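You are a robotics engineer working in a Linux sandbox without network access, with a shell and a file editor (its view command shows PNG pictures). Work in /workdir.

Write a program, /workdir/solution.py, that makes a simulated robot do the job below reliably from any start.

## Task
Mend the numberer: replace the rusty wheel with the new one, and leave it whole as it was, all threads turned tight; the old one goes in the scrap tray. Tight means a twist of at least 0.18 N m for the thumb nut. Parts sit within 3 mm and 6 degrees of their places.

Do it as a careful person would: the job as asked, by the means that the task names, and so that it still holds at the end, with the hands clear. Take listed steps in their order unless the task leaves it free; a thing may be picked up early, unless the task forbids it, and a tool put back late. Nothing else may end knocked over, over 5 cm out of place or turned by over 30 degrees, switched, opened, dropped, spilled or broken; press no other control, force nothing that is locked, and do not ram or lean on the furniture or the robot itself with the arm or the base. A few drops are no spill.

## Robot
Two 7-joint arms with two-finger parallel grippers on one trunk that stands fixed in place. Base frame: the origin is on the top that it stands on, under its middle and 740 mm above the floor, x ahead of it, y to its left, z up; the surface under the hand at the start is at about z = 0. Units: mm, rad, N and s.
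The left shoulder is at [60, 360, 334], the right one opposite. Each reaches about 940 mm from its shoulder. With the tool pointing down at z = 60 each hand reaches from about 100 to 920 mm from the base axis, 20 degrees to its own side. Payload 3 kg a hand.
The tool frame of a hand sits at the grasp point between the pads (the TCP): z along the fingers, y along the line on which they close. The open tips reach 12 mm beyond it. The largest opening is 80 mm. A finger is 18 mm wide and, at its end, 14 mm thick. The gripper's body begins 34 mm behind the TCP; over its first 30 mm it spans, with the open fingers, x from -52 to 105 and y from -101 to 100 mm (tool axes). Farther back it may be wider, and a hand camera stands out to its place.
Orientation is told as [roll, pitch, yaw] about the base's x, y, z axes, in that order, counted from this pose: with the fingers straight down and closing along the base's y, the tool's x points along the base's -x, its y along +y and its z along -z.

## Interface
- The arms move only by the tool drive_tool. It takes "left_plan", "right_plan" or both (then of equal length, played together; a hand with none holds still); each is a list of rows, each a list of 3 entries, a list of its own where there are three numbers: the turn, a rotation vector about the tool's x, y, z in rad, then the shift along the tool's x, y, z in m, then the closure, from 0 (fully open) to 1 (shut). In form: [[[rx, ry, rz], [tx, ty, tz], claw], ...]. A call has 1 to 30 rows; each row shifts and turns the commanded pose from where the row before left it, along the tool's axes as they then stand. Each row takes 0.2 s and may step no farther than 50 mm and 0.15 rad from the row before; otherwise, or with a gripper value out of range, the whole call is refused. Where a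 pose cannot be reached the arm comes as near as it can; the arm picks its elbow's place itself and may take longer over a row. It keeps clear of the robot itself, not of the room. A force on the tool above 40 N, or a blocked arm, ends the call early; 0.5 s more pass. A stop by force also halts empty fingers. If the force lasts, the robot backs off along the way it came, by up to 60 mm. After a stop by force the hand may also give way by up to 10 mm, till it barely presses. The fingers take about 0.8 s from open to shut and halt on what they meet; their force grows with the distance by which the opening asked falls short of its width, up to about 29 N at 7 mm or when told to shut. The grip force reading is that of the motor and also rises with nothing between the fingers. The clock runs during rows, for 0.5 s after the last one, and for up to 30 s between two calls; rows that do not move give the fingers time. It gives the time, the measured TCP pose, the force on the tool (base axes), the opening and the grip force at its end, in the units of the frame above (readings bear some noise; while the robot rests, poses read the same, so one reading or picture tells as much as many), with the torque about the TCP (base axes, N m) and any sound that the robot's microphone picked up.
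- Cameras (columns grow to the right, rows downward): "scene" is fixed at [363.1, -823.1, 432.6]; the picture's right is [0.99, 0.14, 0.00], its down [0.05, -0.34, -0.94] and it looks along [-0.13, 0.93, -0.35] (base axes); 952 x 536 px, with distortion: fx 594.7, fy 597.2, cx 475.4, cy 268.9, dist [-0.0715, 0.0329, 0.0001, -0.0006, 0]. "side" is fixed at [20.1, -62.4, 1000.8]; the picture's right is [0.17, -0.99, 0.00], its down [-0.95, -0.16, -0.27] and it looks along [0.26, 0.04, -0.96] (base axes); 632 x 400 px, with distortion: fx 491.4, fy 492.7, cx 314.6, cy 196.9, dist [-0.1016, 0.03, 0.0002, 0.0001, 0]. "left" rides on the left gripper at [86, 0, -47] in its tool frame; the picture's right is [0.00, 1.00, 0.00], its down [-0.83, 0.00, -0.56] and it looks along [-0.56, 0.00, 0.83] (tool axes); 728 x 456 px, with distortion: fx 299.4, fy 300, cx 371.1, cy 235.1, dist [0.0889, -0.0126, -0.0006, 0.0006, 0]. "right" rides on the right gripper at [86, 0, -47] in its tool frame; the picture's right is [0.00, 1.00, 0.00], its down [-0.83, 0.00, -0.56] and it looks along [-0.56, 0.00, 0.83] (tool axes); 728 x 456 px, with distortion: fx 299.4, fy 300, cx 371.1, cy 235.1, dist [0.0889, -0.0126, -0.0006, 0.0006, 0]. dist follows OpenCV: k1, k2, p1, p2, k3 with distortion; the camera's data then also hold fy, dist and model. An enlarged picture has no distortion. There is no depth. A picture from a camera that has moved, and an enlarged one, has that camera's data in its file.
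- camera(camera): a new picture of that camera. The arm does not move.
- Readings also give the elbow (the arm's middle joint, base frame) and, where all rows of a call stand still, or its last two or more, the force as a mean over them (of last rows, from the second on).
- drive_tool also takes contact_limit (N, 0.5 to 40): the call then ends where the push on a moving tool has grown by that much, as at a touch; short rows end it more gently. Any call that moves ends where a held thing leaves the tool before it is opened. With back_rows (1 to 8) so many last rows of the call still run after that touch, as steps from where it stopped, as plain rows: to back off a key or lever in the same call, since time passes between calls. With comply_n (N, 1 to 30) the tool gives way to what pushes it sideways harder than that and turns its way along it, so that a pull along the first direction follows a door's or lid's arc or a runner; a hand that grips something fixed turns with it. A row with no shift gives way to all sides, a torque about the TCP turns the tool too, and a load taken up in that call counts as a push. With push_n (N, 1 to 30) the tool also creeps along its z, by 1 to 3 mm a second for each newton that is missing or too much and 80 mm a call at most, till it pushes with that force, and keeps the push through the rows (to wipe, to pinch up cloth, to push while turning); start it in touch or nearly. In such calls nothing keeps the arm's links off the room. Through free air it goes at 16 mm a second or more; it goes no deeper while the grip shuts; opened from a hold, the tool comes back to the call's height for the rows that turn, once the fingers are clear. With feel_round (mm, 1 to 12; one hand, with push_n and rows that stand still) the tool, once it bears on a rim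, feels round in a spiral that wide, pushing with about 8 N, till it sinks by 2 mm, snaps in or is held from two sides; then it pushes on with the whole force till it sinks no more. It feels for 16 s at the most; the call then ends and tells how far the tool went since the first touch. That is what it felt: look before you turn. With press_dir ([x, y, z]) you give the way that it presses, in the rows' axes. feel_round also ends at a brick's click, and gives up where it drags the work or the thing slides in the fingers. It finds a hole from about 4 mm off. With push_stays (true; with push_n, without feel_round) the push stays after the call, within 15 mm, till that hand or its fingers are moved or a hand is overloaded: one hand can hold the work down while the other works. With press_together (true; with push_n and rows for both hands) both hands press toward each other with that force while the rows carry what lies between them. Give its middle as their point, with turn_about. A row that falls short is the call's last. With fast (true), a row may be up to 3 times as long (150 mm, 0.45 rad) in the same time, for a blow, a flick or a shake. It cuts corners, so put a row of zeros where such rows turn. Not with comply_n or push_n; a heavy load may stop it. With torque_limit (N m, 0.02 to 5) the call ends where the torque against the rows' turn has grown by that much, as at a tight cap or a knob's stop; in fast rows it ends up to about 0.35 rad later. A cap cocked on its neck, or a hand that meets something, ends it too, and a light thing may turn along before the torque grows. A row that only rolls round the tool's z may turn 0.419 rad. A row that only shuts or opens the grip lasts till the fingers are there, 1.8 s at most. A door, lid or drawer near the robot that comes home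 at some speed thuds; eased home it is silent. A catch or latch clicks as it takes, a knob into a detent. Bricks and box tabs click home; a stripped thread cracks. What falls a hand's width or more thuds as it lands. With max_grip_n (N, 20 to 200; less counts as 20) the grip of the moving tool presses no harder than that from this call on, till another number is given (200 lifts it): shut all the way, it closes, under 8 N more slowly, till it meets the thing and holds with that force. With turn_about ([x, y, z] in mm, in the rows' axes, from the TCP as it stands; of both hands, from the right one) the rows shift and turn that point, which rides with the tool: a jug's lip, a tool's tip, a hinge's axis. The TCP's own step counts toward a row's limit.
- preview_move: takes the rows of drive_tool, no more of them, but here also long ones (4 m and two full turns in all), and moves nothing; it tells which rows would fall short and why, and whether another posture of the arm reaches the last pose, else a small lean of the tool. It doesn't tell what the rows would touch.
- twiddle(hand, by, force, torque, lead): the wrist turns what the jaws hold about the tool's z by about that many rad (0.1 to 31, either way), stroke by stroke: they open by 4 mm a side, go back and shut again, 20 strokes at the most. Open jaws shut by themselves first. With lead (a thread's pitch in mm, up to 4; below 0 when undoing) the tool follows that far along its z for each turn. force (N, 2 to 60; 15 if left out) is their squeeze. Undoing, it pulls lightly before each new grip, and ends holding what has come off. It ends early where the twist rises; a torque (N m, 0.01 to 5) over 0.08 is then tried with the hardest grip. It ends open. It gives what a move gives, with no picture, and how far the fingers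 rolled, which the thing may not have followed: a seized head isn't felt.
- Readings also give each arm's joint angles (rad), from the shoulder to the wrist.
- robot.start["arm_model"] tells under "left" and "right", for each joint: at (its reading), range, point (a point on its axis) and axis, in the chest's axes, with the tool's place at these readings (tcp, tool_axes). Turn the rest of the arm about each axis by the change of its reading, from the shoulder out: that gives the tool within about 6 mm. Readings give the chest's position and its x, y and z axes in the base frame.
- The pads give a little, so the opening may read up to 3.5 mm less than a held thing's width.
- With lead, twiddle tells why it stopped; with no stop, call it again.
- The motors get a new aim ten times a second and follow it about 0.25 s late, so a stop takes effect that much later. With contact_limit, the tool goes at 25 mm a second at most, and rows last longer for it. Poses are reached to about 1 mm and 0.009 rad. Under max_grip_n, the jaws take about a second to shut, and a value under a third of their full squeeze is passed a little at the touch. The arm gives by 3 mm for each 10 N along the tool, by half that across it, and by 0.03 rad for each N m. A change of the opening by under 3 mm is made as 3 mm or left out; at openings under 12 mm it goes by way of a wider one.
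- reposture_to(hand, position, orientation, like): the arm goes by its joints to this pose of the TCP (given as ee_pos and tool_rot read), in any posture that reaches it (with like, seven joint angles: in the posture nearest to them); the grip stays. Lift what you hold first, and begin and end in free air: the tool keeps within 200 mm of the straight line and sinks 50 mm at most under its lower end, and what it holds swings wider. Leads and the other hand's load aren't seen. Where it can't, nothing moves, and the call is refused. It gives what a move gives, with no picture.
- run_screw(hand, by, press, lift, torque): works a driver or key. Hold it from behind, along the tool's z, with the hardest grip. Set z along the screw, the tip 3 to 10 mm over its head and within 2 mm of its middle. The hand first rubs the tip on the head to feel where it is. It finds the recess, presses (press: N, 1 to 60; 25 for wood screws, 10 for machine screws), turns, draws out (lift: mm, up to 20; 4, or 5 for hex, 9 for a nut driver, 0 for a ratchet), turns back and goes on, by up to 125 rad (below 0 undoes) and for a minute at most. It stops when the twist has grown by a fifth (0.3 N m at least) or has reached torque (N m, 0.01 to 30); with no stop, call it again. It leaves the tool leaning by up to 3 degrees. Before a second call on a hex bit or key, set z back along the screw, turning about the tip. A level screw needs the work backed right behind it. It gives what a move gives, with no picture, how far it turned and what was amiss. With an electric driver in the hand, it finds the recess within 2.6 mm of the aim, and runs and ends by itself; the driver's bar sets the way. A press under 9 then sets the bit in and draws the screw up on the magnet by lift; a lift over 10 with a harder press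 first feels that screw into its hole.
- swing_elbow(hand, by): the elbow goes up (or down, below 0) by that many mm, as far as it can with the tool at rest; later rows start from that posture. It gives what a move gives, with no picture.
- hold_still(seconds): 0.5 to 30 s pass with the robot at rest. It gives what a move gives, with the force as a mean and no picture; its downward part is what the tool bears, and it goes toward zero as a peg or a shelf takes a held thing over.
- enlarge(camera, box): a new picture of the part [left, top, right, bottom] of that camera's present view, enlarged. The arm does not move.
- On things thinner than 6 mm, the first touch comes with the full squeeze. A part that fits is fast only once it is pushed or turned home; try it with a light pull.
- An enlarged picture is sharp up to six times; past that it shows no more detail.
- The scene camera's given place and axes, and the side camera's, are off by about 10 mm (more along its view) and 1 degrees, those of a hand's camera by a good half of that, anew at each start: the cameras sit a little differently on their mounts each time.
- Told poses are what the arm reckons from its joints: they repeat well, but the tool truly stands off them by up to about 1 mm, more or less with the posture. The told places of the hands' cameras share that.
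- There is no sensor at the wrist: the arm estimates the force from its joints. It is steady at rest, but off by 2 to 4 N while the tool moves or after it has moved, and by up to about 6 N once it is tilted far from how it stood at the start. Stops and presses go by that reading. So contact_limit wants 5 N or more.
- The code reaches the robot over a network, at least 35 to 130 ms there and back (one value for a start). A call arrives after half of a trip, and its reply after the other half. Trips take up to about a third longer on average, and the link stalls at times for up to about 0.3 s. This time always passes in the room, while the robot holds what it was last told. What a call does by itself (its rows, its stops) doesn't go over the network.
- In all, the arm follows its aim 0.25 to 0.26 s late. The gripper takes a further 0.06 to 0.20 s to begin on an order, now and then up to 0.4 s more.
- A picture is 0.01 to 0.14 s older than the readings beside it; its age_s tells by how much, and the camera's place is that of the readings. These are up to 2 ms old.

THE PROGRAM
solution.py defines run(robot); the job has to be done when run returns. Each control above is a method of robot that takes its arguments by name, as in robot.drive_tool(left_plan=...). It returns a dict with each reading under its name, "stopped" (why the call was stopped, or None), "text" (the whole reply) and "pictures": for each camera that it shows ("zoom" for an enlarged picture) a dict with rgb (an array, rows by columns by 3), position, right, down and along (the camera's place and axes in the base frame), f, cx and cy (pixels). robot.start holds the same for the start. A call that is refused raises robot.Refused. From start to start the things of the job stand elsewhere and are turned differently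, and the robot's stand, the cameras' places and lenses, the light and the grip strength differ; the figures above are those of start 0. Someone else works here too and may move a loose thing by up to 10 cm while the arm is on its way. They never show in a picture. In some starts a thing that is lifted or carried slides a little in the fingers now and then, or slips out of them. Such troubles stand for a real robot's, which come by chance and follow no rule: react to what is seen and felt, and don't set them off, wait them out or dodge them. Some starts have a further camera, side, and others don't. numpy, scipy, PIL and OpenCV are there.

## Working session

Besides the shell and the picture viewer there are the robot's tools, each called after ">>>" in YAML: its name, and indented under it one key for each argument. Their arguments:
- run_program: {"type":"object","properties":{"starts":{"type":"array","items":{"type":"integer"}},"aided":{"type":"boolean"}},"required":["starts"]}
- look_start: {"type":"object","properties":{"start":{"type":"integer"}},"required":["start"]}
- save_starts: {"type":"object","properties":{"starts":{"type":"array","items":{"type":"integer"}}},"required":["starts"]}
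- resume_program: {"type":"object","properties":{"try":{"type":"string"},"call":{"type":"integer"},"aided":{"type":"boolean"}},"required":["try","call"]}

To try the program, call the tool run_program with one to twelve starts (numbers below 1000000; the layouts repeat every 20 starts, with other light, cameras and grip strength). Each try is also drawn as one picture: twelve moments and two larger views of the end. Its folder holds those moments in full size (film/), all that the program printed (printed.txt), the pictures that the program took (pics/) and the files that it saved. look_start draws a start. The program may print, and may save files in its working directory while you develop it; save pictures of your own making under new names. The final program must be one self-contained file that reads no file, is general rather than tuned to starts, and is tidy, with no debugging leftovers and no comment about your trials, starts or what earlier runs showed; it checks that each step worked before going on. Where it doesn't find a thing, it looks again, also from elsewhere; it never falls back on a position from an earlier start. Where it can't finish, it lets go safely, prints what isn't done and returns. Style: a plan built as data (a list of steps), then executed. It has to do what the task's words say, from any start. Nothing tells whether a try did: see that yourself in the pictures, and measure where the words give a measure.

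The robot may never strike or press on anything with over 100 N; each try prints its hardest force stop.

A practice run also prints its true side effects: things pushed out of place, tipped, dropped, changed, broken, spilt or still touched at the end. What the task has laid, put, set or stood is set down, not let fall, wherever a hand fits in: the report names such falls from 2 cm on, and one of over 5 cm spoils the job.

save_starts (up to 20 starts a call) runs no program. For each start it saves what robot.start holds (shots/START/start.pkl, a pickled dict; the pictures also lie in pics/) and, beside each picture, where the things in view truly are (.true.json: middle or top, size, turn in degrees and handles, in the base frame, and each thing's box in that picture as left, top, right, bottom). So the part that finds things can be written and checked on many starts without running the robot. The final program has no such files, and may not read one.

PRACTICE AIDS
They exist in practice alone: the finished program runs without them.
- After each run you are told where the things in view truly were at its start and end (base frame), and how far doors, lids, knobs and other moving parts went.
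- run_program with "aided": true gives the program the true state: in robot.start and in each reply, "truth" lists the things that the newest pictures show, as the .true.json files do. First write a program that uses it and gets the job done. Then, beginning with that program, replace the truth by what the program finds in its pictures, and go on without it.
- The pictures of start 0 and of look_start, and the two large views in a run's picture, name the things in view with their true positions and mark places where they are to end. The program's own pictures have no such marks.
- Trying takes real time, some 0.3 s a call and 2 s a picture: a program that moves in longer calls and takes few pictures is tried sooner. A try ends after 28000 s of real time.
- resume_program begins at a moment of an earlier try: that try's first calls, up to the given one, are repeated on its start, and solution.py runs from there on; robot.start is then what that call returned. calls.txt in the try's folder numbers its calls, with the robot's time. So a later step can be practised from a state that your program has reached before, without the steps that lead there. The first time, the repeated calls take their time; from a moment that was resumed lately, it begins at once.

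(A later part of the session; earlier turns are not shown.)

```bash
cd /workdir/dev; cat src/c_room.py src/d_vision.py
```

```text
# ---------------------------------------------------------------- shapes

def polygon(radius, corners, turn=0.0):
    angles = turn + np.arange(corners) * TURN / corners
    return radius * np.c_[np.cos(angles), np.sin(angles)]


def rectangle(x0, x1, y0, y1):
    return np.array([[x0, y0], [x1, y0], [x1, y1], [x0, y1]], float)


class Solid:
    """A convex prism with circles (x, radius, z) on its top and on its underside."""

    def __init__(self, outline, low, high, top=(), under=(), creases=False, spacing=2.0):
        sides = np.roll(outline, -1, 0) - outline
        lengths = np.linalg.norm(sides, axis=1)
        along = np.c_[sides / lengths[:, None], 0 * lengths]
        outward = np.cross(along, [0, 0, 1])
        self.normals = np.vstack([[0, 0, -1], [0, 0, 1], outward])
        self.offsets = np.r_[-low, high, (outward[:, :2] * outline).sum(1)]
        self.creases = creases

        def spread(length):
            n = max(1, round(length / spacing))
            return (np.arange(n) + 0.5) / n

        edges = []                   # point, direction, the two faces that meet there
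        for i, (corner, side) in enumerate(zip(outline, sides)):
            for face, z in enumerate((low, high)):
                edges += [[*(corner + t * side), z, *along[i], face, i + 2] for t in spread(lengths[i])]
            before = (i - 1) % len(outline)
            edges += [[*corner, low + t * (high - low), 0, 0, 1, before + 2, i + 2] for t in spread(high - low)]
        for face, circles in enumerate((under, top)):
            for x, r, z in circles:
                edges += [[x + r * math.cos(a), r * math.sin(a), z, -math.sin(a), math.cos(a), 0, face, -1]
                          for a in TURN * spread(1.5 * TURN * r)]
        edges = np.array(edges)
        self.points, self.tangents, self.faces = edges[:, :3], edges[:, 3:6], edges[:, 6:].astype(int)

    def mirrored(self, height):
        """The solid as it stands when its part, of that height, lies on its back."""
        other, down = copy.copy(self), [1, 1, -1]
        other.points, other.tangents = self.points * down + [0, 0, height], self.tangents * down
        other.normals, other.offsets = self.normals * down, self.offsets - self.normals[:, 2] * height
        return other

    def edges(self, eye):
        facing = np.r_[self.normals @ eye > self.offsets, False][self.faces]
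        shown = facing.any(1) if self.creases else facing[:, 0] != facing[:, 1]
        return self.points[shown], self.tangents[shown]

    def hides(self, points, eye):
        room = self.offsets - points @ self.normals.T
        rate = (eye - points) @ self.normals.T
        share = room / np.where(np.abs(rate) < 1e-9, 1e-9, rate)
        enter = np.where(rate < 0, share, 0).max(1)
        leave = np.where(rate >= 0, share, 1).min(1)
        return (leave - np.maximum(enter, 0)) * np.linalg.norm(eye - points, axis=1) > 0.5


def block(low, high, margin=0.0):
    """A box that serves only to hide what lies behind it."""
    (x0, y0, z0), (x1, y1, z1) = np.subtract(low, margin), np.add(high, margin)
    return Solid(rectangle(x0, x1, y0, y1), z0, z1, spacing=1000)


def box_points(low, high, spacing=12):
    """Points on the faces of a box."""
    axes = [np.linspace(a, b, 1 + math.ceil((b - a) / spacing)) for a, b in zip(low, high)]
    grid = np.stack(np.meshgrid(*axes), -1).reshape(-1, 3)
    return grid[((grid == low) | (grid == high)).any(1)]


def box_distance(place, low, high, points):
    m = matrix(place)
    local = m[:3, :3].T @ (points - m[:3, 3]).T
    outside = np.maximum(np.c_[list(low)] - local, local - np.c_[list(high)])
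    return np.sqrt((np.maximum(outside, 0) ** 2).sum(0)) + np.minimum(outside.max(0), 0)


# ---------------------------------------------------------------- the parts and the room

WHEEL_COUNT = 5
WHEEL_HEIGHT = 12.0
BASE_TOP = 17.5
STACK_FOOT = 30.0
BRIDGE_SEAT = 91.0
NUT_SEAT = 100.0
THREAD_START = 108.6                 # where the nut rests before it is turned
STUD_TIP = 111.0
POST = 46.0                          # from the spindle to the bridge's other support
PITCH = 1.25
TRAY_FLOOR = 4.0
LEAFLET_SLOPE = math.pi / 3
LEAFLET_SIZE = (310.0, 424.0)
LEAN = 0.66                          # lets the palm pass beside the stud


def grip(yaw, lean=0.0, x=0.0, z=0.0):
    """The hand's pose in a part's frame, with the finger tips just above z."""
    height = z + 1.1 + 12 * math.cos(lean) + 9 * abs(math.sin(lean))
    return chain(pose(x, yaw=yaw), pose(4.5 * lean, z=height, lean=lean))


@dataclass(eq=False)
class Kind:
    shape: list
    low: tuple                       # corners of the bounding box
    high: tuple
    yaws: np.ndarray                 # the turns in which it looks different
    width: float                     # between the pads
    opening: float
    grips: list
    seat_grips: list                 # those that suit the work on the spindle

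    @property
    def middle(self):
        return np.add(self.low, self.high) / 2

    def lying(self, overturned):
        return [solid.mirrored(self.high[2]) for solid in self.shape] if overturned else self.shape


LEANS = (0.0, 0.2, 0.4, LEAN, -0.25)
BRIDGE_OUTLINE = rectangle(-17.9, 59.8, -14.9, 14.9)
NUT_OUTLINE = polygon(14.95, 24)
WHEEL = Kind([Solid(polygon(24.0, 10, FLAT / 2), 0.4, 8.45,
                    top=[(0, 11.0, 12.0), (0, 6.4, 12.0)], under=[(0, 11.0, 0.0), (0, 6.4, 0.0)])],
             (-24, -24, 0), (24, 24, 12), np.arange(4) * FLAT / 4, 44.6, 58,
             [grip((k + 0.5) * FLAT, lean) for lean in LEANS for k in range(10)], [grip(1.5 * FLAT, LEAN)])
BRIDGE = Kind([Solid(BRIDGE_OUTLINE, 0, 9, creases=True,
                     top=[(0, 4.5, 9.0), (POST, 4.5, 9.0)], under=[(0, 4.5, 0.0), (POST, 4.5, 0.0)])],
              (-18, -15, 0), (60, 15, 9), np.arange(36) * math.pi / 36, 29.6, 44,
              [grip(yaw, lean, x) for lean in LEANS for x in (21, 4, 38) for yaw in (0, math.pi)], [grip(0, x=21)])
NUT = Kind([Solid(NUT_OUTLINE, 6.3, 15.8, top=[(0, 4.3, 17.0)], under=[(0, 4.3, 0.0)])],
           (-15, -15, 0), (15, 15, 17), np.zeros(1), 28.8, 44,
           [grip(k * TURN / 12, lean, z=4) for lean in LEANS for k in range(12)],
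           [grip(k * TURN / 12, z=4) for k in range(12)])
BASE_SHAPE = [Solid(rectangle(-39.7, 74.7, -49.7, 49.7), 3.7, BASE_TOP, spacing=4)]
NUMBERER_SHAPE = BASE_SHAPE + [Solid(BRIDGE_OUTLINE, BRIDGE_SEAT, NUT_SEAT),
                               Solid(NUT_OUTLINE, NUT_SEAT + 6.3, NUT_SEAT + 15.8)]
TRAY_SHAPE = [Solid(rectangle(-68.5, 68.5, -53.5, 53.5), 0, 32, spacing=6)]


@dataclass(eq=False)
class Part:
    name: str
    kind: Kind
    seat: np.ndarray                 # its place in the numberer's frame
    state: str = "seated"            # seated, askew (on the spindle), held, loose, lost or scrapped
    pose: np.ndarray = None          # in the base frame, when last seen
    held: np.ndarray = None          # in the hand's frame
    rusty: bool = False
    unread: bool = False             # it is not known which digit faces where
    overturned: bool = False         # it lies on its back; its frame is then on its top

    @property
    def shape(self):
        return self.kind.lying(self.overturned)

    @property
    def good_grips(self):
        """The grips that suit its next step: leaning for the tray, upright to read it or turn it over."""
        if self.rusty or self.unread or self.overturned:
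            return [g for g in self.kind.grips if abs(g[4] - LEAN * self.rusty) < 0.1]
        return self.kind.seat_grips

    def turned(self, place, angle):
        """That pose, turned about the upright line through the part's middle."""
        middle = carry(place, self.kind.middle)
        return chain(pose(*middle, yaw=angle), place - pose(*middle), place[5])


FIXTURES = [((-90, -60, 0), (90, 60, 110)), ((-25, -25, 0), (25, 25, 900)),          # the trunk
            *(((-100, y - 80, 0), (130, y + 80, 140)) for y in (-360, 360)),         # the arms' feet
            *(((0, y - 58, 0), (118, y + 58, 400)) for y in (-360, 360)),
            ((-300, 500, 0), (900, 700, 900))]                                       # the wall on the left
HAND_BODY = np.vstack([box_points(*corners) for corners in (
    ((-19, -101, 34), (19, 101, 50), 12),        # palm
    ((-27, -102, 50), (27, 102, 105), 20),
    ((28, -17, 34), (52, 17, 82), 12),           # block opposite the camera
    ((-101, -20, 40), (-80, 20, 60), 12),        # camera
    ((-110, -20, 60), (-72, 20, 85), 14),
    ((-72, -8, 62), (-27, 8, 95), 14),
    ((-70, -70, 105), (70, 70, 165), 30),        # wrist
    ((-45, -45, 190), (45, 45, 290), 45))])


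def finger_boxes(opening):
    return [((-half, y, low), (half, y + thick, high))
            for half, thick, low, high in ((9, 14, -12, 10), (11, 26, 10, 34))
            for y in (opening / 2, -opening / 2 - thick)]


def hand_points(opening, load=None):
    points = [HAND_BODY] + [box_points(low, high, 9) for low, high in finger_boxes(opening)]
    if load:
        points.append(carry(load.held, box_points(load.kind.low, load.kind.high)))
    return np.vstack(points)


class Room:
    """Where things stand, and how much room that leaves the hand."""

    def __init__(self, parts):
        self.parts = parts
        self.numberer = self.tray = self.leaflet = None

    def home(self, part):
        return chain(self.numberer, part.seat)

    def place_numberer(self, place):
        self.numberer = place
        for part in self.parts:
            if part.state == "seated":
                part.pose = None if place is None else self.home(part)

    def boxes(self, without=()):
        boxes = [(p.pose, p.kind.low, p.kind.high) for p in self.parts
                 if p.state not in ("held", "lost") and p.pose is not None and p not in without]
        if self.numberer is not None:
            boxes += [(self.numberer, (-40, -68, 0), (75, 68, 5)),
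                      (self.numberer, (-40, -50, 0), (75, 50, BASE_TOP)),
                      (self.numberer, (-26, -26, 0), (58, 26, STACK_FOOT)),
                      (self.numberer, (-6, -6, 0), (6, 6, STUD_TIP)),
                      (self.numberer, (POST - 6, -6, 0), (POST + 6, 6, 103))]
        if self.tray is not None and "tray" not in without:
            boxes += [(self.tray, (-70, y - 3, 0), (70, y + 3, 32)) for y in (-52, 52)]
            boxes += [(self.tray, (x - 3, -55, 0), (x + 3, 55, 32)) for x in (-67, 67)]
            boxes.append((self.tray, (-70, -55, 0), (70, 55, TRAY_FLOOR)))
        if self.leaflet is not None:
            boxes.append(self.leaflet)
        wall = 630 if self.leaflet is None else max(630, self.leaflet[0][0] + 200)      # behind the leaflet
        return boxes + [(pose(), *corners) for corners in (*FIXTURES, ((wall, -700, 0), (990, 700, 900)))]

    def clearance(self, points, without=()):
        """The distance from each of the points to the nearest thing in the room."""
        return np.min([box_distance(*box, points) for box in self.boxes(without)], axis=0)

    def room_along(self, way, body, without=()):
        return float(self.clearance(np.vstack([carry(p, body) for p in way]), without).min())


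# ---------------------------------------------------------------- pictures

TABLE_CELL = 3
TABLE = np.stack(np.meshgrid(np.arange(90.0, 700, TABLE_CELL), np.arange(-480.0, 480, TABLE_CELL), 6.0), -1)[:, :, 0]


class View:
    """An undistorted picture of the hand's camera, with the hand as it stood."""

    def __init__(self, picture, hand_pose, width, mount):
        self.picture, self.rgb = picture, picture["rgb"]
        self.told = np.column_stack([picture[axis] for axis in ("right", "down", "along")])
        self.told_position = np.array(picture["position"], float)
        self.f, self.centre = picture["f"], np.array([picture["cx"], picture["cy"]])
        self.size = np.array(self.rgb.shape[1::-1])
        self.mount = mount           # shift (mm) and turn (mrad) of the camera from its told place
        self.hand_pose, self.width = hand_pose, width
        self.fingers = ([block(low, high, 2) for low, high in finger_boxes(width)], hand_pose)
        self.smooth = cv2.GaussianBlur(16 * np.sqrt(self.rgb.astype(np.float32) + 8), (0, 0), 1.0)
        gx, gy = (cv2.Sobel(self.smooth, -1, *order, scale=1 / 8) for order in ((1, 0), (0, 1)))
        xx, yy, xy = ((a * b).mean(2) for a, b in ((gx, gx), (gy, gy), (gx, gy)))
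        self.grain = np.dstack([xx - yy, 2 * xy]) / (xx + yy + 2.0 ** 2)[..., None]
        self.busy = (xx + yy) / (xx + yy + 4.0 ** 2)

    def silhouette(self, mask):
        """The same view, showing nothing but the mask."""
        rgb = np.dstack([mask.astype(np.uint8) * 200] * 3)
        return View({**self.picture, "rgb": rgb}, self.hand_pose, self.width, self.mount)

    def camera(self, mount=None):
        mount = self.mount if mount is None else mount
        return (self.told_position + self.told @ mount[:3],
                self.told @ Rotation.from_rotvec(mount[3:] / 1000).as_matrix())

    @property
    def eye(self):
        return self.camera()[0]

    def project(self, points, mount=None):
        eye, axes = self.camera(mount)
        local = (np.asarray(points, float) - eye) @ axes
        return self.centre + self.f * local[..., :2] / np.maximum(local[..., 2:], 1)

    def rays(self, pixels):
        flat = (np.asarray(pixels, float) - self.centre) / self.f
        return np.concatenate([flat, np.ones_like(flat[..., :1])], -1) @ self.camera()[1].T

    def scale(self, point):
        """Pixels per mm at that point."""
        return self.f / ((point - self.eye) @ self.camera()[1][:, 2])

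    def shows(self, points, others=()):
        """Which points lie in the picture, hidden neither by the fingers nor by the others."""
        pixels = self.project(points)
        shown = ((pixels > 3) & (pixels < self.size - 4)).all(1)
        for shape, place in (self.fingers, *others):
            back = inverse(place)
            local, eye = carry(back, points), carry(back, self.eye)
            for solid in shape:
                shown &= ~solid.hides(local, eye)
        return shown

    def edges(self, shape, place, others=()):
        """The points and directions of the shape's edges that show, in the shape's frame."""
        eye = carry(inverse(place), self.eye)
        points, tangents = map(np.vstack, zip(*(solid.edges(eye) for solid in shape)))
        shown = self.shows(carry(place, points), [*others, (shape, place)] if shape[1:] else others)
        return points[shown], tangents[shown]

    def trace(self, place, points, tangents):
        """Those edges in the picture: pixels and unit normals."""
        pixels = self.project(carry(place, points))
        along = self.project(carry(place, points + 0.1 * tangents)) - pixels
        along /= np.linalg.norm(along, axis=1, keepdims=True) + 1e-9
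        return pixels, along[:, ::-1] * [1, -1]

    def nearest_edges(self, pixels, normals, reach):
        """Where the picture has an edge within reach along each normal, and whether it has one."""
        steps = np.arange(-reach - 1, reach + 2.0)
        across = normals[:, ::-1] * [1, -1]
        profile = np.mean([sample(self.smooth, (pixels + s * across)[:, None] + steps[:, None] * normals[:, None])
                           for s in (-2, 0, 2)], 0)
        slope = np.linalg.norm(profile[:, 2:] - profile[:, :-2], axis=-1)
        steps = steps[1:-1]
        peak = np.zeros_like(slope, bool)
        peak[:, 1:-1] = (slope[:, 1:-1] >= slope[:, :-2]) & (slope[:, 1:-1] > slope[:, 2:])
        best = (peak * np.sqrt(slope) * np.exp(-0.7 * (steps / reach) ** 2)).argmax(1).clip(1, len(steps) - 2)
        rows = np.arange(len(best))
        a, b, c = (slope[rows, best + k] for k in (-1, 0, 1))
        offset = steps[best] + np.clip((a - c) / np.minimum(2 * (a - 2 * b + c), -1e-6), -1, 1)
        return pixels + offset[:, None] * normals, peak[rows, best] & (b > 5)

    def agreement(self, shape, place, others=()):
        """For each edge point that shows, how well (up to 1) the picture has such an edge."""
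        pixels, normals = self.trace(place, *self.edges(shape, place, others))
        if not len(pixels):
            return np.zeros(0)
        found, there = self.nearest_edges(pixels, normals, 3)
        return there * (sample(self.grain, found) * doubled(normals)).sum(1).clip(0)

    def slide(self, shape, place, radius, others=()):
        """Shift the shape in its own plane by up to radius, to where it fits best: (score, new place)."""
        points, tangents = self.edges(shape, place, others)
        if len(points) < 12:
            return 0.0, place
        pixels, normals = self.trace(place, points, tangents)
        middle = carry(place, points.mean(0))
        shrink = min(1.0, 1.6 / self.scale(middle))
        reach = int(radius * self.scale(middle) * shrink) + 1
        field = cv2.resize(self.grain, None, fx=shrink, fy=shrink, interpolation=cv2.INTER_AREA)
        field = np.pad(cv2.GaussianBlur(field, (0, 0), 0.8), ((reach + 1,) * 2, (reach + 1,) * 2, (0, 0)))
        scores = np.zeros((2 * reach + 1,) * 2)
        for (u, v), way in zip(((pixels + 0.5) * shrink).astype(int) + 1, doubled(normals)):
            scores += field[v:v + 2 * reach + 1, u:u + 2 * reach + 1] @ way
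        v, u = np.unravel_index(scores.argmax(), scores.shape)
        ray, up = self.rays(self.project(middle) + (np.array([u, v]) - reach) / shrink), matrix(place)[:3, 2]
        moved = self.eye + ray * ((middle - self.eye) @ up) / min(ray @ up, -1e-3)
        return scores.max() / len(points), place + pose(*(moved - middle))

    def match(self, shape, guesses, radius, spread, others=()):
        """The shape's best pose near any of the guesses, and the share of its edges seen there."""
        _, place = max((self.slide(shape, guess, radius, others) for guess in guesses), key=lambda fit: fit[0])
        extent = np.ptp(np.vstack([solid.points for solid in shape]), axis=0).max() * self.scale(place[:3])
        reaches = np.rint(np.geomspace(np.clip(0.04 * extent, 5, 16), 3, 5))
        place = settle(place, spread, lambda x: [(self, self.mount, shape, x, others)], [*reaches, 3])
        agreement = self.agreement(shape, place, others)
        unhidden = sum(len(solid.edges(carry(inverse(place), self.eye))[0]) for solid in shape)
        return place, agreement.sum() / max(len(agreement), 0.45 * unhidden)

    def peaks(self, weights, size, others):
        """Places on the table, best first, where the picture's weights are high over size (mm)."""
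        open_table = self.shows(TABLE.reshape(-1, 3), others).reshape(TABLE.shape[:2])
        level = sample(weights.astype(np.float32), self.project(TABLE))[..., 0] * open_table
        level = cv2.GaussianBlur(level, (0, 0), size / 3 / TABLE_CELL)
        top = (level == cv2.dilate(level, np.ones((size // TABLE_CELL,) * 2))) & (level > 0.1)
        return [pose(*TABLE[top][i, :2]) for i in np.argsort(-level[top])]

    def colours(self, points):
        return sample(self.rgb, self.project(points)).astype(float)


def sample(image, pixels):
    flat = pixels.reshape(-1, 1, 2).astype(np.float32)
    values = np.vstack([cv2.remap(image, flat[i:i + 30000], None, cv2.INTER_LINEAR, borderMode=cv2.BORDER_REPLICATE)
                        for i in range(0, len(flat), 30000)])
    return values.reshape(*pixels.shape[:-1], -1)


def doubled(normals):
    """Directions by twice their angle, so that opposite ones are the same."""
    return np.c_[normals[:, 0] ** 2 - normals[:, 1] ** 2, 2 * normals[:, 0] * normals[:, 1]]


def settle(x, spread, sightings, reaches):
    """Fit the numbers x, known to about spread, so that shapes lie on the edges in pictures.

    sightings(x) lists (view, mount, shape, place, others). The search along the edges narrows
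    through reaches, in pixels.
    """
    first, x, spread = np.array(x, float), np.array(x, float), np.array(spread, float)
    for reach in reaches:
        matches = []
        for view, mount, shape, place, others in sightings(x):
            view.mount = mount
            points, tangents = view.edges(shape, place, others)
            pixels, normals = view.trace(place, points, tangents)
            found, there = view.nearest_edges(pixels, normals, reach) if len(points) else (pixels, [])
            matches.append((points[there], found[there], normals[there]))

        def misses(x):
            return np.concatenate([
                ((view.project(carry(place, points), mount) - found) * normals).sum(1)
                for (view, mount, _, place, _), (points, found, normals) in zip(sightings(x), matches)])

        miss = misses(x)
        slopes = np.column_stack([(misses(x + 1e-3 * row) - miss) / 1e-3 for row in np.diag(spread)])
        step = np.zeros(len(x))
        for _ in range(8):
            weights = 0.25 / (1 + ((miss + slopes @ step) / max(0.8, reach / 4)) ** 2)
            step = np.linalg.solve(slopes.T @ (slopes * weights[:, None]) + np.eye(len(x)),
                                   -slopes.T @ (weights * miss) - (x - first) / spread)
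        x += step * spread
    return x
```

```bash
cd /workdir/dev; cat src/d_eyes.py src/z_log.py src/y_flip.py
```

```text
# ---------------------------------------------------------------- digits

def arc(y, radius, start=0, end=360, tall=1.0):
    angles = np.radians(np.linspace(start, end, 18))
    return list(zip(radius * np.cos(angles), y + tall * radius * np.sin(angles)))


def drawn(stroke):
    """A digit's stroke (mm) as a picture with 4 pixels to the mm."""
    picture = np.zeros((96, 56), np.uint8)
    cv2.polylines(picture, [np.rint(np.multiply(stroke, 8) + (27.5, 47.5)).astype(np.int32)], False, 255, 11)
    return cv2.GaussianBlur(cv2.resize(picture.astype(np.float32), (28, 48), interpolation=cv2.INTER_AREA), (0, 0), 1)


NINE = arc(1.9, 2.55, -20, 340) + [(0.9, -2.6), (-1.7, -4.8)]
DIGITS = [drawn(stroke) for stroke in (
    arc(0, 2.5, tall=1.75),
    [(-1.7, 2.7), (0.2, 4.7), (0.2, -4.5)],
    arc(2.3, 2.35, 170, -40) + [(-2.6, -4.5), (2.6, -4.5)],
    arc(2.25, 2.2, 150, -90) + arc(-2.2, 2.45, 90, -155),
    [(1.2, -4.5), (1.2, 4.7), (-2.8, -1.8), (2.6, -1.8)],
    [(2.2, 4.2), (-1.9, 4.2)] + arc(-2, 2.55, 135, -150),
    np.negative(NINE),
    [(-2.5, 4.4), (2.5, 4.4), (-0.8, -4.5)],
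    arc(2.3, 2.1, -90, 270) + arc(-2.15, 2.45, 90, 450),
    NINE)]
FACE = np.stack(np.meshgrid(23.0, np.arange(-6.625, 6.7, 0.25), np.arange(0.525, 8.3, 0.25)), -1)[:, 0]


def facing_flats(view, place, others):
    """The flats of a wheel that show well: number, how squarely they are seen, and their picture."""
    for k in range(10):
        points = carry(place, carry(pose(yaw=k * FLAT), FACE))
        sight = view.eye - points.mean((0, 1))
        square = sight @ matrix(chain(place, pose(yaw=k * FLAT)))[:3, 0] / np.linalg.norm(sight)
        if square > 0.42 and view.shows(points[4::9, 4::8].reshape(-1, 3), others).all():
            yield k, square, view.colours(points)


def digit_shift(flats):
    """By how many digits the flats' print is ahead of their numbers, or None if that is unclear."""
    scores, weight = np.zeros(10), 1e-6
    for k, square, picture in flats:
        grey = np.sqrt(picture.mean(-1)).astype(np.float32)
        scores += square * np.roll([cv2.matchTemplate(grey, d, cv2.TM_CCOEFF_NORMED).max() for d in DIGITS], -k)
        weight += square
    second, best = np.sort(scores)[-2:] / weight
    return int(scores.argmax()) if best > 0.4 and best > second + 0.1 else None


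def rustiness(colours):
    red, _, blue = np.median(colours.reshape(-1, 3), 0)
    return math.log((red + 2) / (blue + 2))


# ---------------------------------------------------------------- finding things

SURE = 0.52                          # the share of a shape's edges that has to show
LEVEL = (4, 4, 0.4, 0.003, 0.003, 0.2)           # how far a fit may change a pose
SEATED = (1.5, 1.5, 1.5, 0.003, 0.003, 0.2)
FREE = (4, 4, 4, 0.1, 0.1, 0.2)
MOUNT_SPREAD = (6, 6, 6, 10, 10, 10)


def crossings(a, b):
    """The points that both views show, placed where their rays cross."""
    sift = cv2.SIFT_create(contrastThreshold=0.02)
    (keys_a, marks_a), (keys_b, marks_b) = (
        sift.detectAndCompute(cv2.cvtColor(view.rgb, cv2.COLOR_RGB2GRAY), None) for view in (a, b))
    pairs = cv2.BFMatcher(crossCheck=True).match(marks_a, marks_b)
    u, v = a.rays([keys_a[p.queryIdx].pt for p in pairs]), b.rays([keys_b[p.trainIdx].pt for p in pairs])
    normal = np.cross(u, v)
    size = np.linalg.norm(normal, axis=1) + 1e-9
    depth = (np.cross(b.eye - a.eye, v) * normal).sum(1) / size ** 2
    return (a.eye + u * depth[:, None])[(np.abs(normal @ (b.eye - a.eye)) < 4 * size) & (depth > 150)]


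def is_red(view):
    return view.rgb[..., 0] > 1.7 * view.rgb[..., 1] + 8


class Eyes:
    """Finds things with the camera on the hand."""

    def __init__(self, hand, room):
        self.hand, self.room = hand, room
        self.mount, self.rust_limit = np.zeros(6), None
        picture = hand.robot.start["pictures"][hand.side]
        self.lens, self.bulge = View(picture, hand.pose, hand.width, self.mount), picture["dist"][0]

    def view(self, point=None, half=0.0):
        """A new picture: all of it, or enlarged to reach half (mm) from the point."""
        lens = self.lens
        middle = reach = lens.size / 2
        if point is not None:
            twin = carry(chain(lens.hand_pose, inverse(self.hand.pose)), point)
            flat = (lens.project(twin, self.mount) - lens.centre) / lens.f
            reach = reach * np.clip(half * lens.scale(twin) / reach[1], 0.17, 1)
            middle = np.clip(lens.centre + lens.f * flat * (1 + self.bulge * flat @ flat), reach, lens.size - reach)
        box = [int(v) for v in (*(middle - reach), *(middle + reach))]
        picture = self.hand.robot.enlarge(camera=self.hand.side, box=box)["pictures"]["zoom"]
        return View(picture, self.hand.pose, self.hand.width, self.mount)

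    def covers(self, without=(), margin=0.0):
        """All that can stand between the camera and a thing."""
        boxes, load = self.room.boxes(without), self.hand.load
        if load and load not in without:
            boxes.append((chain(self.hand.pose, load.held), load.kind.low, load.kind.high))
        return [([block(low, high, margin)], place) for place, low, high in boxes]

    def find_leaflet(self, a, b):
        """The leaflet's box, from the print that lies on a slope; its unseen ends count in full."""
        a.mount = b.mount = self.mount
        points = crossings(a, b)
        points = points[(points[:, 2] > 15) & (points[:, 2] < 290)]
        page = points[:0]
        for yaw in np.arange(-1.3, 1.3, 0.015):
            foot = points @ [math.cos(yaw), math.sin(yaw), -1 / math.tan(LEAFLET_SLOPE)]
            page = max([page, *(points[np.abs(foot - f) < 4] for f in foot)], key=len)
        if len(page) < 20:
            return None
        normal = np.linalg.svd(page - page.mean(0), full_matrices=False)[2][2]
        turn = pose(yaw=math.atan(normal[1] / normal[0]))
        ahead, across, up = carry(inverse(turn), page).T
        foot = np.median(ahead - up / math.tan(LEAFLET_SLOPE))
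        (length, width), (right, left) = LEAFLET_SIZE, np.sort(across)[[1, -2]]
        return (chain(turn, pose(foot, lean=-LEAFLET_SLOPE)), (-8, left - width, -400), (length, right + width, 0))

    def find_numberer(self, view):
        covers, ring = self.covers(), np.c_[polygon(9, 12), np.zeros(12)]
        for peak in view.peaks(view.busy * ~is_red(view), 100, self.covers(margin=20))[:3]:
            close = self.view(peak[:3], 120)
            place, _ = close.match(NUMBERER_SHAPE, [chain(peak + pose(yaw=yaw), pose(-17))
                                                    for yaw in np.arange(0, TURN, 0.12)], 35, LEVEL, covers)
            for guess in (place, chain(place, pose(38, yaw=math.pi))):
                place, share = close.match(NUMBERER_SHAPE, [guess], 30, LEVEL, covers)
                nut, bridge = (np.median(close.colours(carry(place, ring + at))[:, 0])
                               for at in ((0, 0, NUT_SEAT + 16), (POST, 0, NUT_SEAT)))
                if share > SURE and nut < 0.8 * bridge:
                    return at_height(place, 0) * [1, 1, 1, 0, 0, 1]
        return None

    def find_tray(self, view):
        covers, red = self.covers(["tray"]), is_red(view)
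        for peak in view.peaks(red, 100, covers)[:1]:
            guesses = [peak + pose(yaw=yaw) for yaw in np.arange(0, math.pi, 0.1)]
            place, share = view.silhouette(red).match(TRAY_SHAPE, guesses, 35, LEVEL, covers)
            if share > SURE:
                return at_height(place, 0)
        return None

    def calibrate(self, views):
        """Fit the camera's mount and the numberer's place to views of it from all round."""
        rough, middle = self.room.numberer, (21, 0, NUT_SEAT)
        tower = [block((-25, -25, STACK_FOOT), (25, 25, 117)), block((0, -15, BRIDGE_SEAT), (60, 15, NUT_SEAT))]
        spread = np.r_[MOUNT_SPREAD, 10, 10, 0.5, 0.05, [0.25] * 3 * len(views)]

        def sightings(x):
            for view, wobble in zip(views, x[10:].reshape(-1, 3)):
                view.mount, numberer = x[:6], rough + pose(*(x[6:9] + wobble), yaw=x[9])
                nut = (NUT.shape, raised(numberer, NUT_SEAT))
                yield view, x[:6], BRIDGE.shape, raised(numberer, BRIDGE_SEAT), [nut]
                yield view, x[:6], *nut, []
                yield view, x[:6], BASE_SHAPE, numberer, [(tower, numberer)]

        def slides(x):
            return [view.slide(shape, place, 36, others)
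                    for view, _, shape, place, others in sightings(x) if shape is BRIDGE.shape]

        def misses(y, first, seen):
            point = carry(rough + pose(*y[6:]), middle)
            return np.concatenate([(y - first) / spread[:8]] + [
                (view.project(point, y[:6]) - pixel) / (0.7 * view.scale(point)) for view, pixel in zip(views, seen)])

        x = np.zeros(len(spread))
        along = np.eye(len(x))[2]
        for _ in range(2):
            x = max((x + z * along for z in range(-30, 31, 6)), key=lambda x: sum(score for score, _ in slides(x)))
            seen = [view.project(carry(at_height(slid, 0), middle)) for view, (_, slid) in zip(views, slides(x))]
            x[:8] = least_squares(misses, x[:8], loss="soft_l1", args=(x[:8].copy(), seen)).x
        x = settle(x, spread, sightings, (14, 10, 7, 5, 3, 3))
        shares = [view.agreement(*rest).mean() for view, _, *rest in sightings(x) if rest[0] is BRIDGE.shape]
        if min(shares) < 0.45 or np.mean(shares) < SURE:
            return None
        self.mount = x[:6]
        return at_height(rough + pose(*x[6:8], yaw=x[9]), 0)

    def read_stack(self, views, wheels):
        """Note which of the wheels is rusty and how their digits stand."""
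        covers = self.covers(wheels)
        flats = [[flat for view in views for flat in facing_flats(view, wheel.pose, covers)] for wheel in wheels]
        if not all(flats):
            return False
        rust = [rustiness(np.array([picture for _, _, picture in seen])) for seen in flats]
        shift = digit_shift(sum(flats, []))
        second, most = sorted(rust)[-2:]
        if shift is None or most < second + 0.2:
            return False
        self.rust_limit = (most + second) / 2
        for wheel, level in zip(wheels, rust):
            wheel.rusty = level > self.rust_limit
            wheel.seat[5] -= shift * FLAT
        return True

    def close_up(self, part, place, margin):
        return self.view(carry(place, part.kind.middle), 0.6 * (part.kind.high[0] - part.kind.low[0]) + margin + 6)

    def fit(self, view, part, place, turns, radius, spread):
        """The part's pose near that place, turned by any of the turns, and how surely it is there."""
        kind, covers, overturned = part.kind, self.covers([part], -0.5), part.overturned
        guesses = [part.turned(place, turn) for turn in (turns if kind is not NUT else [0])]
        place, share = view.match(part.shape, guesses, radius, spread, covers)
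        if place[2] < STACK_FOOT - 5 and kind is BRIDGE:         # only its holes tell its ends apart
            for _ in range(2):
                other_way = view.match(kind.shape, [part.turned(place, math.pi)], 3, spread, covers)
                place, share = max((place, share), other_way, key=lambda fit: fit[1])
        elif place[2] < STACK_FOOT - 5:
            other_way = view.match(kind.lying(not overturned), guesses, radius, spread, covers)
            if other_way[1] > share + 0.04:
                (place, share), overturned = other_way, not overturned
        face = view.colours(carry(place, np.c_[polygon(12 if kind is NUT else 19, 20), np.full(20, kind.middle[2])]))
        if kind is not BRIDGE and (rustiness(face) > self.rust_limit) != part.rusty:
            share = 0.0
        if share > SURE:
            part.overturned = overturned
        return place, share

    def sight(self, part, place, radius, spread=LEVEL):
        """The part's pose if it lies about as at that place, or else None."""
        place, share = self.fit(self.close_up(part, place, radius), part, place, np.arange(-4, 5) * 0.04, radius, spread)
        return place if share > SURE else None

    def on_spindle(self, part):
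        """The pose of a part that has dropped back onto the spindle, or None."""
        home = self.room.home(part)
        levels = {WHEEL: (home[2], BRIDGE_SEAT - 1), BRIDGE: (home[2], 103), NUT: (home[2], THREAD_START)}[part.kind]
        view = self.close_up(part, at_height(home, levels[1]), 12)
        fits = [self.fit(view, part, at_height(home, z), part.kind.yaws, 4, FREE) for z in levels]
        fits = [(share, place) for place, share in fits
                if share > SURE and apart(place, home) < 5 and place[2] > home[2] - 4]
        return max(fits, key=lambda fit: fit[0])[1] if fits else None

    def search(self, part, view):
        """Look closely at all that the view shows on the table, then on the base and in the tray."""
        room, kind = self.room, part.kind
        places = [(peak, 25) for peak in view.peaks(view.busy, 30, self.covers(margin=6))[:6]]
        places += [(chain(room.numberer, pose(18, z=BASE_TOP)), 60), (raised(room.tray, TRAY_FLOOR), 60)]
        for place, radius in places:
            place = chain(place, pose(-kind.middle[0]))
            close = self.close_up(part, place, radius)
            place, share = self.fit(close, part, place, kind.yaws, radius, LEVEL)
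            if share > SURE:
                return place
        return None

    def in_hand(self, part):
        """See how the part sits in the fingers now, and read its digits if they are unknown."""
        hand, kind, shape = self.hand, part.kind, part.shape
        expected = chain(hand.pose, part.held)
        view = self.view(carry(expected, kind.middle), 46)
        ahead, _, up = carry(part.held, kind.middle) - carry(inverse(hand.pose), view.eye)
        ray = pose(lean=math.atan2(-up, ahead))

        def held(x):
            return chain(pose(*carry(ray, x[:3]), lean=x[3]), part.held)

        slid = chain(inverse(hand.pose), view.slide(shape, expected, 8)[1])
        across = carry(inverse(ray), (slid - part.held)[:3])[2]
        spread = (0.1, 0.3, 3, 0.005) if kind is NUT else (3, 0.5, 3, 0.06)     # the pads hide the nut's width
        x = settle((0, 0, across, 0), spread, lambda x: [(view, self.mount, shape, chain(hand.pose, held(x)), ())],
                   (14, 10, 7, 5, 3, 3))
        place = chain(hand.pose, held(x))
        agreement = view.agreement(shape, place)
        if agreement.sum() <= SURE * len(agreement):
            return False
        part.held = held(x)
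        shift = digit_shift(facing_flats(view, place, ())) if part.unread and not part.overturned else None
        if shift is not None:
            part.held, part.unread = chain(part.held, pose(yaw=-shift * FLAT)), False
        return True




# ---- dev logging
import pickle as _pk
np.set_printoptions(precision=2, suppress=True, linewidth=200)
_N = [0]
def dev_keep(tag, pic, hand, truth):
    d = {k: v for k, v in pic.items() if k != "rgb"}
    d.update(png=cv2.imencode(".png", pic["rgb"])[1], tag=tag, hand=hand.pose, width=hand.width, truth=truth, clock=hand.reply["clock"],
             held=None if hand.load is None else hand.load.held)
    _pk.dump(d, open("p%03d.pkl" % _N[0], "wb")); _N[0] += 1
_LOG = open("moves.txt", "w"); _OUT = open("out.txt", "w"); _print = print
def print(*a, **k):
    if "file" in k: return _print(*a, **k)
    _print(*a, file=_OUT, flush=True); _print("#", *a, file=_LOG, flush=True)
    if str(a[0]).startswith(("GIVE", "SLIP", "SETB", "DONE", "Not", "Done", "Again")): _print(*a)
def _logged(name):
    f = getattr(Hand, name)
    def g(self, *a, **k):
        try: return f(self, *a, **k)
        finally:
            r = self.reply; e = self.pose - self.aim; L = self.load
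            tr = [(t["centre"], t["yaw"], t["tilt"]) for t in r.get("truth", []) if L and "centre" in t and np.linalg.norm(np.array(t["centre"]) - self.pose[:3]) < 25]
            print(r["clock"], name + "R" * (self.side == "right"), list(k), self.aim, "err", e[:3], (e[3:] * 1000).round(), "F", r[self.side + "_ft_force"], "w", self.width, "E", np.round(r[self.side + "_elbow"]), "Q", np.array(self.reading("joint angles")), (r["stopped"] or "")[:150],
                  [(k2, v) for k2, v in r.items() if not k2.startswith(("left", "right", "chest", "truth", "text", "pictures", "stop", "clock", "arm_"))] or "", tr or "", file=_LOG, flush=True)
    setattr(Hand, name, g)
for _n in ("drive", "twiddle", "reposture"): _logged(_n)
if "Job" in globals():
    _view = Eyes.view; _TRUTH = [[]]
    def _v(self, point=None, half=0.0):
        R = self.hand.robot; e = R.enlarge
        class W:
            def __getattr__(s, k): return getattr(R, k)
            def enlarge(s, **k):
                r = e(**k); _TRUTH[0] = r.get("truth", []); return r
        self.hand.robot = W()
        try: v = _view(self, point, half)
        finally: self.hand.robot = R
        import sys; tag = sys._getframe(1).f_code.co_name
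        if tag == "close_up": tag = sys._getframe(2).f_code.co_name
        print("   pic", _N[0], tag); dev_keep(tag, {**v.picture, "mount": self.mount}, self.hand, _TRUTH[0]); return v
    Eyes.view = _v
    def _traced(cls, name):
        f = getattr(cls, name)
        def g(self, *a, **k):
            P = [x for x in a if isinstance(x, Part)]
            if cls is Job: print("STEP", name, *[(p.name, p.state, "unread" * p.unread) for p in P], self.hand.reply["clock"])
            h = P[0].held if P else None; r = f(self, *a, **k)
            if name == "in_hand": print("   in_hand", r, (P[0].held - h) * [1, 1, 1, 57, 57, 57], "unread" * P[0].unread)
            elif name == "calibrate": print("   calibrate", r, self.mount)
            elif name == "fit" and cls is Eyes: print("   fit", r[0], round(r[1], 2), "OVER" * P[0].overturned, "from", a[2][[0, 1, 2, 5]])
            elif cls is Eyes or r is not None: print("   ", name, r if name != "find_leaflet" else r and r[0])
            return r
        setattr(cls, name, g)
    for _n in "survey inspect locate lay_aside scrap fit tighten pick park lift_off drag turn_over slip_on back_off twirl".split(): _traced(Job, _n)
    for _n in "find_leaflet find_numberer find_tray calibrate read_stack fit in_hand".split(): _traced(Eyes, _n)
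    _ds = digit_shift
    def digit_shift(flats):
        flats = list(flats); s, w = np.zeros(10), 1e-6
        for k, q, p in flats:
            s += q * np.roll([cv2.matchTemplate(np.sqrt(p.mean(-1)).astype(np.float32), d, cv2.TM_CCOEFF_NORMED).max() for d in DIGITS], -k); w += q
        print("   digits", len(flats), s.argmax(), np.sort(s)[-2:] / w); return _ds(flats)


def run(robot):
    job = Job(robot)
    def flip(part):
        part.unread = part.kind is WHEEL
        job.locate(part); job.take(part); job.turn_over(part)
    job.carry_out(preparation(job)); plan = repair(job)
    plan[3:3] = [("flip", flip, job.nut), ("flip", flip, job.wheels[4])]
    job.carry_out(plan) and print("Done")
```

```bash
cd /workdir/dev; sed -n 1,330p src/e_job.py
```

```text
# ---------------------------------------------------------------- finding a way

HANDOVER = pose(350, -20, 260, roll=-math.pi / 2, lean=-0.6)     # of the left hand


class Mover(Hand):
    """A hand that finds its way through the room."""

    def __init__(self, robot, side, room):
        super().__init__(robot, side)
        outward = 1 if side == "left" else -1
        self.room = room
        self.mid_yaw = -1.7 * outward                # the middle of the wrist's range
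        self.neutral = pose(350, 0, 330, lean=0.3, yaw=-0.8 * outward)
        self.rest = pose(480, 280, 540) if side == "left" else pose(360, -450, 550)
        self.other_shoulder = (pose(*self.arm.points[0] * [1, -1, 1]), (0, -90, -400), (0, 90, 0))

    def at(self, place, grip):
        """The hand's pose for a grip, or any other pose, that is given in the frame of a place."""
        return chain(place, grip, self.mid_yaw)

    def in_reach(self, way, margin=0.0):
        """Whether the arm can take all the poses, clear of the room and of the other arm's shoulder."""
        for p in way:
            joints = self.arm.posture(p, margin)
            if joints is None or any(apart(p, bar) < 30 and np.abs(p - bar)[3:].max() < 0.2 for bar in self.barred):
                return False
            forearm = np.linspace(*self.arm.links(joints)[0][3:5], 7)
            if self.room.clearance(forearm).min() < 80 or box_distance(*self.other_shoulder, forearm)[-1] < 195:
                return False
        return True

    def route(self, goal):
        """The poses of a level way from above or below the hand to above or below the goal, or None."""
        start, body = self.aim, hand_points(self.width, self.load)

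        def room(*corners):
            return self.room.room_along(between(corners[0], corners, 15, 0.12), body)

        if not self.in_reach([goal], 0.08):
            return None
        margins = [min(14, room(end) - 3) for end in (start, goal)]
        heights = sorted({start[2], goal[2], 70, 110, 150, 200, 260, 330, 400},
                         key=lambda z: (round(abs(z - start[2]) + abs(z - goal[2])), -z))
        for z in (z for z in heights if z >= min(start[2], goal[2])):
            a, b = at_height(start, z), at_height(goal, z)
            if room(start, a) > margins[0] and room(b, goal) > margins[1]:
                for corners in ([b], [np.r_[at_height(self.neutral, z)[:5], (a[5] + b[5]) / 2], b]):
                    way = between(a, corners, 80, 0.4)
                    if room(a, *corners) > 16 and self.in_reach(way):
                        return [a, *way]
        return None

    def visits(self, goals):
        """Go to each of the goals that can be reached."""
        for goal in goals:
            way = self.route(goal)
            if way is not None:
                self.move(way[0])
                for p in way[1:]:
                    self.reposture(p)
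                self.move(goal)
                yield goal

    def travel(self, *goals):
        """Go to the first of the goals that can be reached."""
        if next(self.visits(goals), None) is None:
            raise Setback("there is no clear way for the hand")

    def retire(self):
        """Go out of the other hand's way; from the handover, open and draw back first."""
        if np.linalg.norm(self.aim[:3] - HANDOVER[:3]) < 45:
            self.jaws(WHEEL.opening)
            self.move(chain(self.aim, pose(z=50), self.aim[5]), step=12)
        if tilt(self.aim) > 1:
            for p in between(self.aim, [self.rest], 80, 0.4):
                self.reposture(p)
        elif apart(self.aim, self.rest) > 5:
            self.travel(self.rest)

    def best_grip(self, part, place, grips, need):
        """The roomiest of the grips that the arm can take on the part at that place, or None."""
        body, options = hand_points(part.kind.opening), []
        for grip in grips:
            way = [raised(self.at(place, grip), dz) for dz in (0, 10, 25, 50, 90, 140)]
            room = self.room.room_along(way, body, [part])
            if room > need and self.in_reach(way[::5], 0.15):
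                options.append((3 * abs(way[0][5] - self.mid_yaw) + 12 * abs(grip[4]) - 3 * min(room, 15), grip))
        return min(options, key=lambda option: option[0])[1] if options else None

    def close_on(self, part, grip):
        self.move(self.at(chain(part.pose, pose(z=20)), grip), step=20)
        if self.touch(self.at(part.pose, grip), 8) > 2.5:
            raise Setback(f"the fingers met something above the {part.name}")
        if abs(self.jaws(0) - part.kind.width) > 2:
            raise Setback(f"the fingers did not close on the {part.name}")
        part.held = inverse(grip)
        part.held[[0, 2]] = chain(inverse(self.pose), part.pose)[[0, 2]]
        part.state, self.load = "held", part

    def unload(self):
        """Count the held part as lost until it has been seen again."""
        part, self.load = self.load, None
        part.pose, part.state = chain(self.pose, part.held), "lost"

    def let_go(self, opening):
        self.unload()
        self.jaws(opening)
        self.move(raised(self.aim, 35), step=12)

    def set_down(self, place, doubt):
        """Lay the held part on the table, going slowly from doubt (mm) above it."""
        goal = self.at(place, inverse(self.load.held))
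        self.travel(raised(goal, 40))
        self.move(raised(goal, doubt), step=15)
        self.lower(goal[2] - 4, 6)
        self.let_go(self.load.kind.opening)


# ---------------------------------------------------------------- the job

TIGHT = 0.3                          # N m asked of the wrist, well over the 0.18 needed
LOOKOUTS = [pose(400, 70, 400, lean=0.4), pose(400, -70, 400, lean=0.4),
            pose(340, -200, 400, lean=0.55), pose(480, -60, 400, lean=0.6),
            pose(480, 90, 400, lean=0.6), pose(340, 180, 400, lean=0.55), pose(250, 0, 400, lean=0.5)]
ROUND_THE_NUMBERER = [pose(z=240, lean=0.6), pose(z=145), pose(-45, 0, 130, lean=-0.2),
                      pose(0, 45, 130, lean=-0.2, yaw=-1.57), pose(z=145, yaw=-1.57), pose(z=145, yaw=-3.14),
                      pose(z=200, lean=0.3, yaw=-3.6), pose(z=150, lean=LEAN, yaw=-2.2)]
PARKING = np.array([(x, y, 5.0) for x in range(160, 600, 25) for y in range(-350, 401, 25)])


class Job:
    """The steps of the job. Each goes on from the state that it finds, so it can be tried again."""

    def __init__(self, robot):
        self.wheels = [Part(f"wheel {k + 1}", WHEEL, pose(z=STACK_FOOT + k * WHEEL_HEIGHT, yaw=math.pi))
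                       for k in range(WHEEL_COUNT)]
        self.bridge = Part("bridge", BRIDGE, pose(z=BRIDGE_SEAT))
        self.nut = Part("thumb nut", NUT, pose(z=NUT_SEAT))
        self.spare = Part("new wheel", WHEEL, None, "lost")
        self.room = Room([*self.wheels, self.bridge, self.nut, self.spare])
        self.hand, self.helper = Mover(robot, "left", self.room), Mover(robot, "right", self.room)
        self.eyes = Eyes(self.hand, self.room)
        self.overview = None

    # ---- taking and leaving

    def free_place(self, holder):
        """Where to lay a held part: with room round it, and so that a good grip can take it again."""
        room, part = self.room, holder.load
        kind, now = part.kind, [inverse(part.held)]
        gaps = room.clearance(PARKING) - apart(kind.high, kind.middle)
        options = sorted((apart(point, room.numberer) - 0.8 * min(gap, 80) + 25 * abs(turn)
                          - 2 * min(apart(point, self.hand.other_shoulder[0]), 330), gap, *point[:2], turn)
                         for point, gap in zip(PARKING, gaps) for turn in FLAT * np.arange(-4, 6))
        for then, (least_gap, need) in itertools.product((part.good_grips, kind.grips), ((35, 15), (10, 6))):
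            for _, _, x, y, turn in (option for option in options if option[1] > least_gap):
                place = chain(pose(x, y, yaw=room.home(part)[5] + turn), pose(-kind.middle[0]))
                if all(hand.best_grip(part, place, grips, need) is not None
                       for hand, grips in ((holder, now), (self.hand, then))):
                    return place
        raise GiveUp("there is no free place on the table")

    def confirm(self, part, place):
        seen = self.eyes.sight(part, place, 10)
        if seen is None:
            part.state = "lost"
            raise Setback(f"the {part.name} is not where it was")
        part.pose, part.state = at_height(seen, place[2]), "loose"

    def way_out(self, part):
        """The pose of shut fingers on top of a hemmed-in part, and the shift that takes it into the open."""
        hand, room, kind = self.hand, self.room, part.kind
        outline, body = np.vstack([solid.points for solid in part.shape]), hand_points(0)
        hemmed = min(room.room_along([raised(part.pose, 1)], outline, [part]), 4) - 1
        touches = [hand.at(part.pose, chain(pose(kind.middle[0]), grip(k * TURN / 12, lean, z=kind.high[2])))
                   for lean in LEANS for k in range(12)]
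        touches = [p for p in touches if room.room_along([p, raised(p, 25), raised(p, 60)], body, [part]) > 3
                   and hand.in_reach([p, raised(p, 60)], 0.1)]
        for need, length in itertools.product((10, 4), (30, 60, 100)):
            for shift in (pose(*xy) for xy in polygon(length, 16)):
                steps = between(pose(), [shift], 8, 1)
                if room.room_along([raised(part.pose, 1) + step for step in steps], outline, [part]) > hemmed:
                    touch = next((p for p in touches if room.room_along(p + steps, body, [part]) > 3
                                  and hand.in_reach([p + shift], 0.1)), None)
                    if touch is not None and hand.best_grip(part, part.pose + shift, kind.grips, need) is not None:
                        return touch, shift
        return None

    def drag(self, part, touch, shift):
        hand = self.hand
        hand.jaws(0)
        hand.travel(raised(touch, 40))
        hand.move(raised(touch, 15))
        hand.lower(touch[2] - 4)
        part.state = "lost"
        hand.press(between(hand.aim, [hand.aim, hand.aim + shift], 5, 1))
        hand.move(raised(hand.aim, 50), step=12)
        self.locate(part)

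    def pick(self, part):
        """Pick up a loose part: with a good grip if there is room, and if need be after dragging it clear."""
        hand = self.hand

        def grip_with(*needs):
            return next((g for g in (hand.best_grip(part, part.pose, *need) for need in needs) if g is not None), None)

        chosen = grip_with((part.good_grips, 4), (part.kind.grips, 4))
        if chosen is None:
            way = self.way_out(part)
            if way is not None:
                self.drag(part, *way)
            chosen = grip_with((part.good_grips, 4), (part.kind.grips, -3))
        if chosen is None:
            part.state = "lost"
            raise Setback(f"there is no room to take the {part.name}")
        hand.jaws(part.kind.opening)
        hand.travel(raised(hand.at(part.pose, chosen), 35))
        self.confirm(part, part.pose)
        hand.close_on(part, chosen)
        hand.move(raised(hand.aim, 40), step=12)

    def lift_off(self, part):
        hand, grip = self.hand, part.kind.seat_grips[0]
        hover = at_height(hand.at(part.pose, grip), 150)
        hand.jaws(part.kind.opening)
        hand.travel(hover)
        hand.close_on(part, grip)
        if part.kind is NUT:
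            part.state, hand.load = "askew", None
            if "come off" not in self.twirl(-31, lead=-PITCH):
                raise Setback("the thumb nut has not come off")
            part.state, hand.load, hand.opening = "held", part, 0
            hand.move(raised(hand.aim, 15), step=5)
            self.unwind(hover)
        else:
            hand.move(raised(hand.aim, STUD_TIP + 4 - part.pose[2]), step=8)
            hand.move(raised(hand.aim, 22))

    def twirl(self, by, **options):
        """Turn the nut until the wrist tells of a stop."""
        stops = (self.hand.twiddle(by=by, force=20, **options) for _ in range(6))
        return next((stop for stop in stops if stop), "")

    def unwind(self, goal):
        """After turning the nut, lift the hand and bring the arm back to the goal's posture."""
        self.hand.move(at_height(self.hand.aim, 200))
        self.hand.reposture(at_height(goal, 200))

    def take(self, part):
        if part.state in ("seated", "askew"):
            self.lift_off(part)
        elif part.state == "loose":
            self.pick(part)

    def park(self, part):
        doubt = 12 if self.eyes.in_hand(part) else 30
        place = self.free_place(self.hand)
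        self.hand.set_down(place, doubt)
        self.confirm(part, place)

    def turn_over(self, part):
        """Pass the held part to the right hand, which takes it from below and lays it down."""
        hand, helper, kind = self.hand, self.helper, part.kind
        hand.travel(HANDOVER)
        self.eyes.in_hand(part)
        grip, across = kind.grips[0], inverse(part.held)[5] + (math.pi / 2 if kind is NUT else 2 * FLAT)
        part.pose = chain(chain(hand.pose, part.held), pose(z=kind.high[2], roll=math.pi, yaw=across + grip[5]))
        helper.jaws(kind.opening)
        helper.travel(helper.at(chain(part.pose, pose(z=70)), grip))
        helper.close_on(part, grip)
        part.overturned, hand.load = False, None
        self.relieve_helper()
        self.locate(part)

    def relieve_helper(self):
        """Have the right hand lay down what it holds and go out of the way."""
        if self.helper.load:
            self.hand.retire()
            self.helper.set_down(self.free_place(self.helper), 20)
        self.helper.retire()

    def note_on_spindle(self, part, seen):
        """Record a part that has been seen on the spindle, at home or not."""
        home = self.room.home(part)
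        turn = {WHEEL: wrap(seen[5] - home[5], FLAT), BRIDGE: wrap(seen[5] - home[5]), NUT: 0.0}[part.kind]
        if abs(seen[2] - home[2]) < 2.5 and abs(turn) < 0.06 and not part.unread:
            part.state, part.pose = "seated", home
        else:
            part.state, part.pose = "askew", np.r_[seen[:3], 0, 0, home[5] + turn]

    def slip_on(self, part, seat):
        """Lower the held part over the spindle to its seat, feeling for the way where it rests."""
        hand = self.hand
        goal = self.hand.at(seat, inverse(part.held))
        tip = raised(goal, STUD_TIP - seat[2])
        hand.reposture(raised(tip, 24))
        hand.move(raised(tip, 5), step=10)
        play = 1.6 if part.kind is NUT else 6
        for _ in range(6):
            if hand.lower(goal[2] - 2, 8) < goal[2] + play or hand.feel(3) < goal[2] + play:
                return hand.pose[2] > goal[2] - 1.8 or hand.lower(goal[2] - 6, 8) > goal[2] - 5
            if apart(hand.aim, goal) > 4:
                hand.move(raised(hand.aim, 3), at_height(goal, hand.aim[2] + 3), step=4)
        return False

    # ---- the steps

    def clear_view(self):
        self.helper.move(at_height(self.helper.aim, 480), self.helper.rest)
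        self.hand.move(at_height(self.hand.aim, 420), LOOKOUTS[0])

    def survey(self):
        room, views = self.room, []
        for _ in self.hand.visits(LOOKOUTS):
            room.place_numberer(None)
            views.append(self.eyes.view())
            if room.leaflet is None and len(views) > 1:
                self.overview = views[-2:]
                room.leaflet = self.eyes.find_leaflet(*self.overview)
            if room.leaflet is not None or len(views) > 3:
                place = self.eyes.find_numberer(views[-1])
                if place is not None:
                    room.place_numberer(place)
                    return
        raise Setback("the numberer is not in sight")

    def inspect(self):
        room, eyes = self.room, self.eyes
        if room.numberer is None:
```

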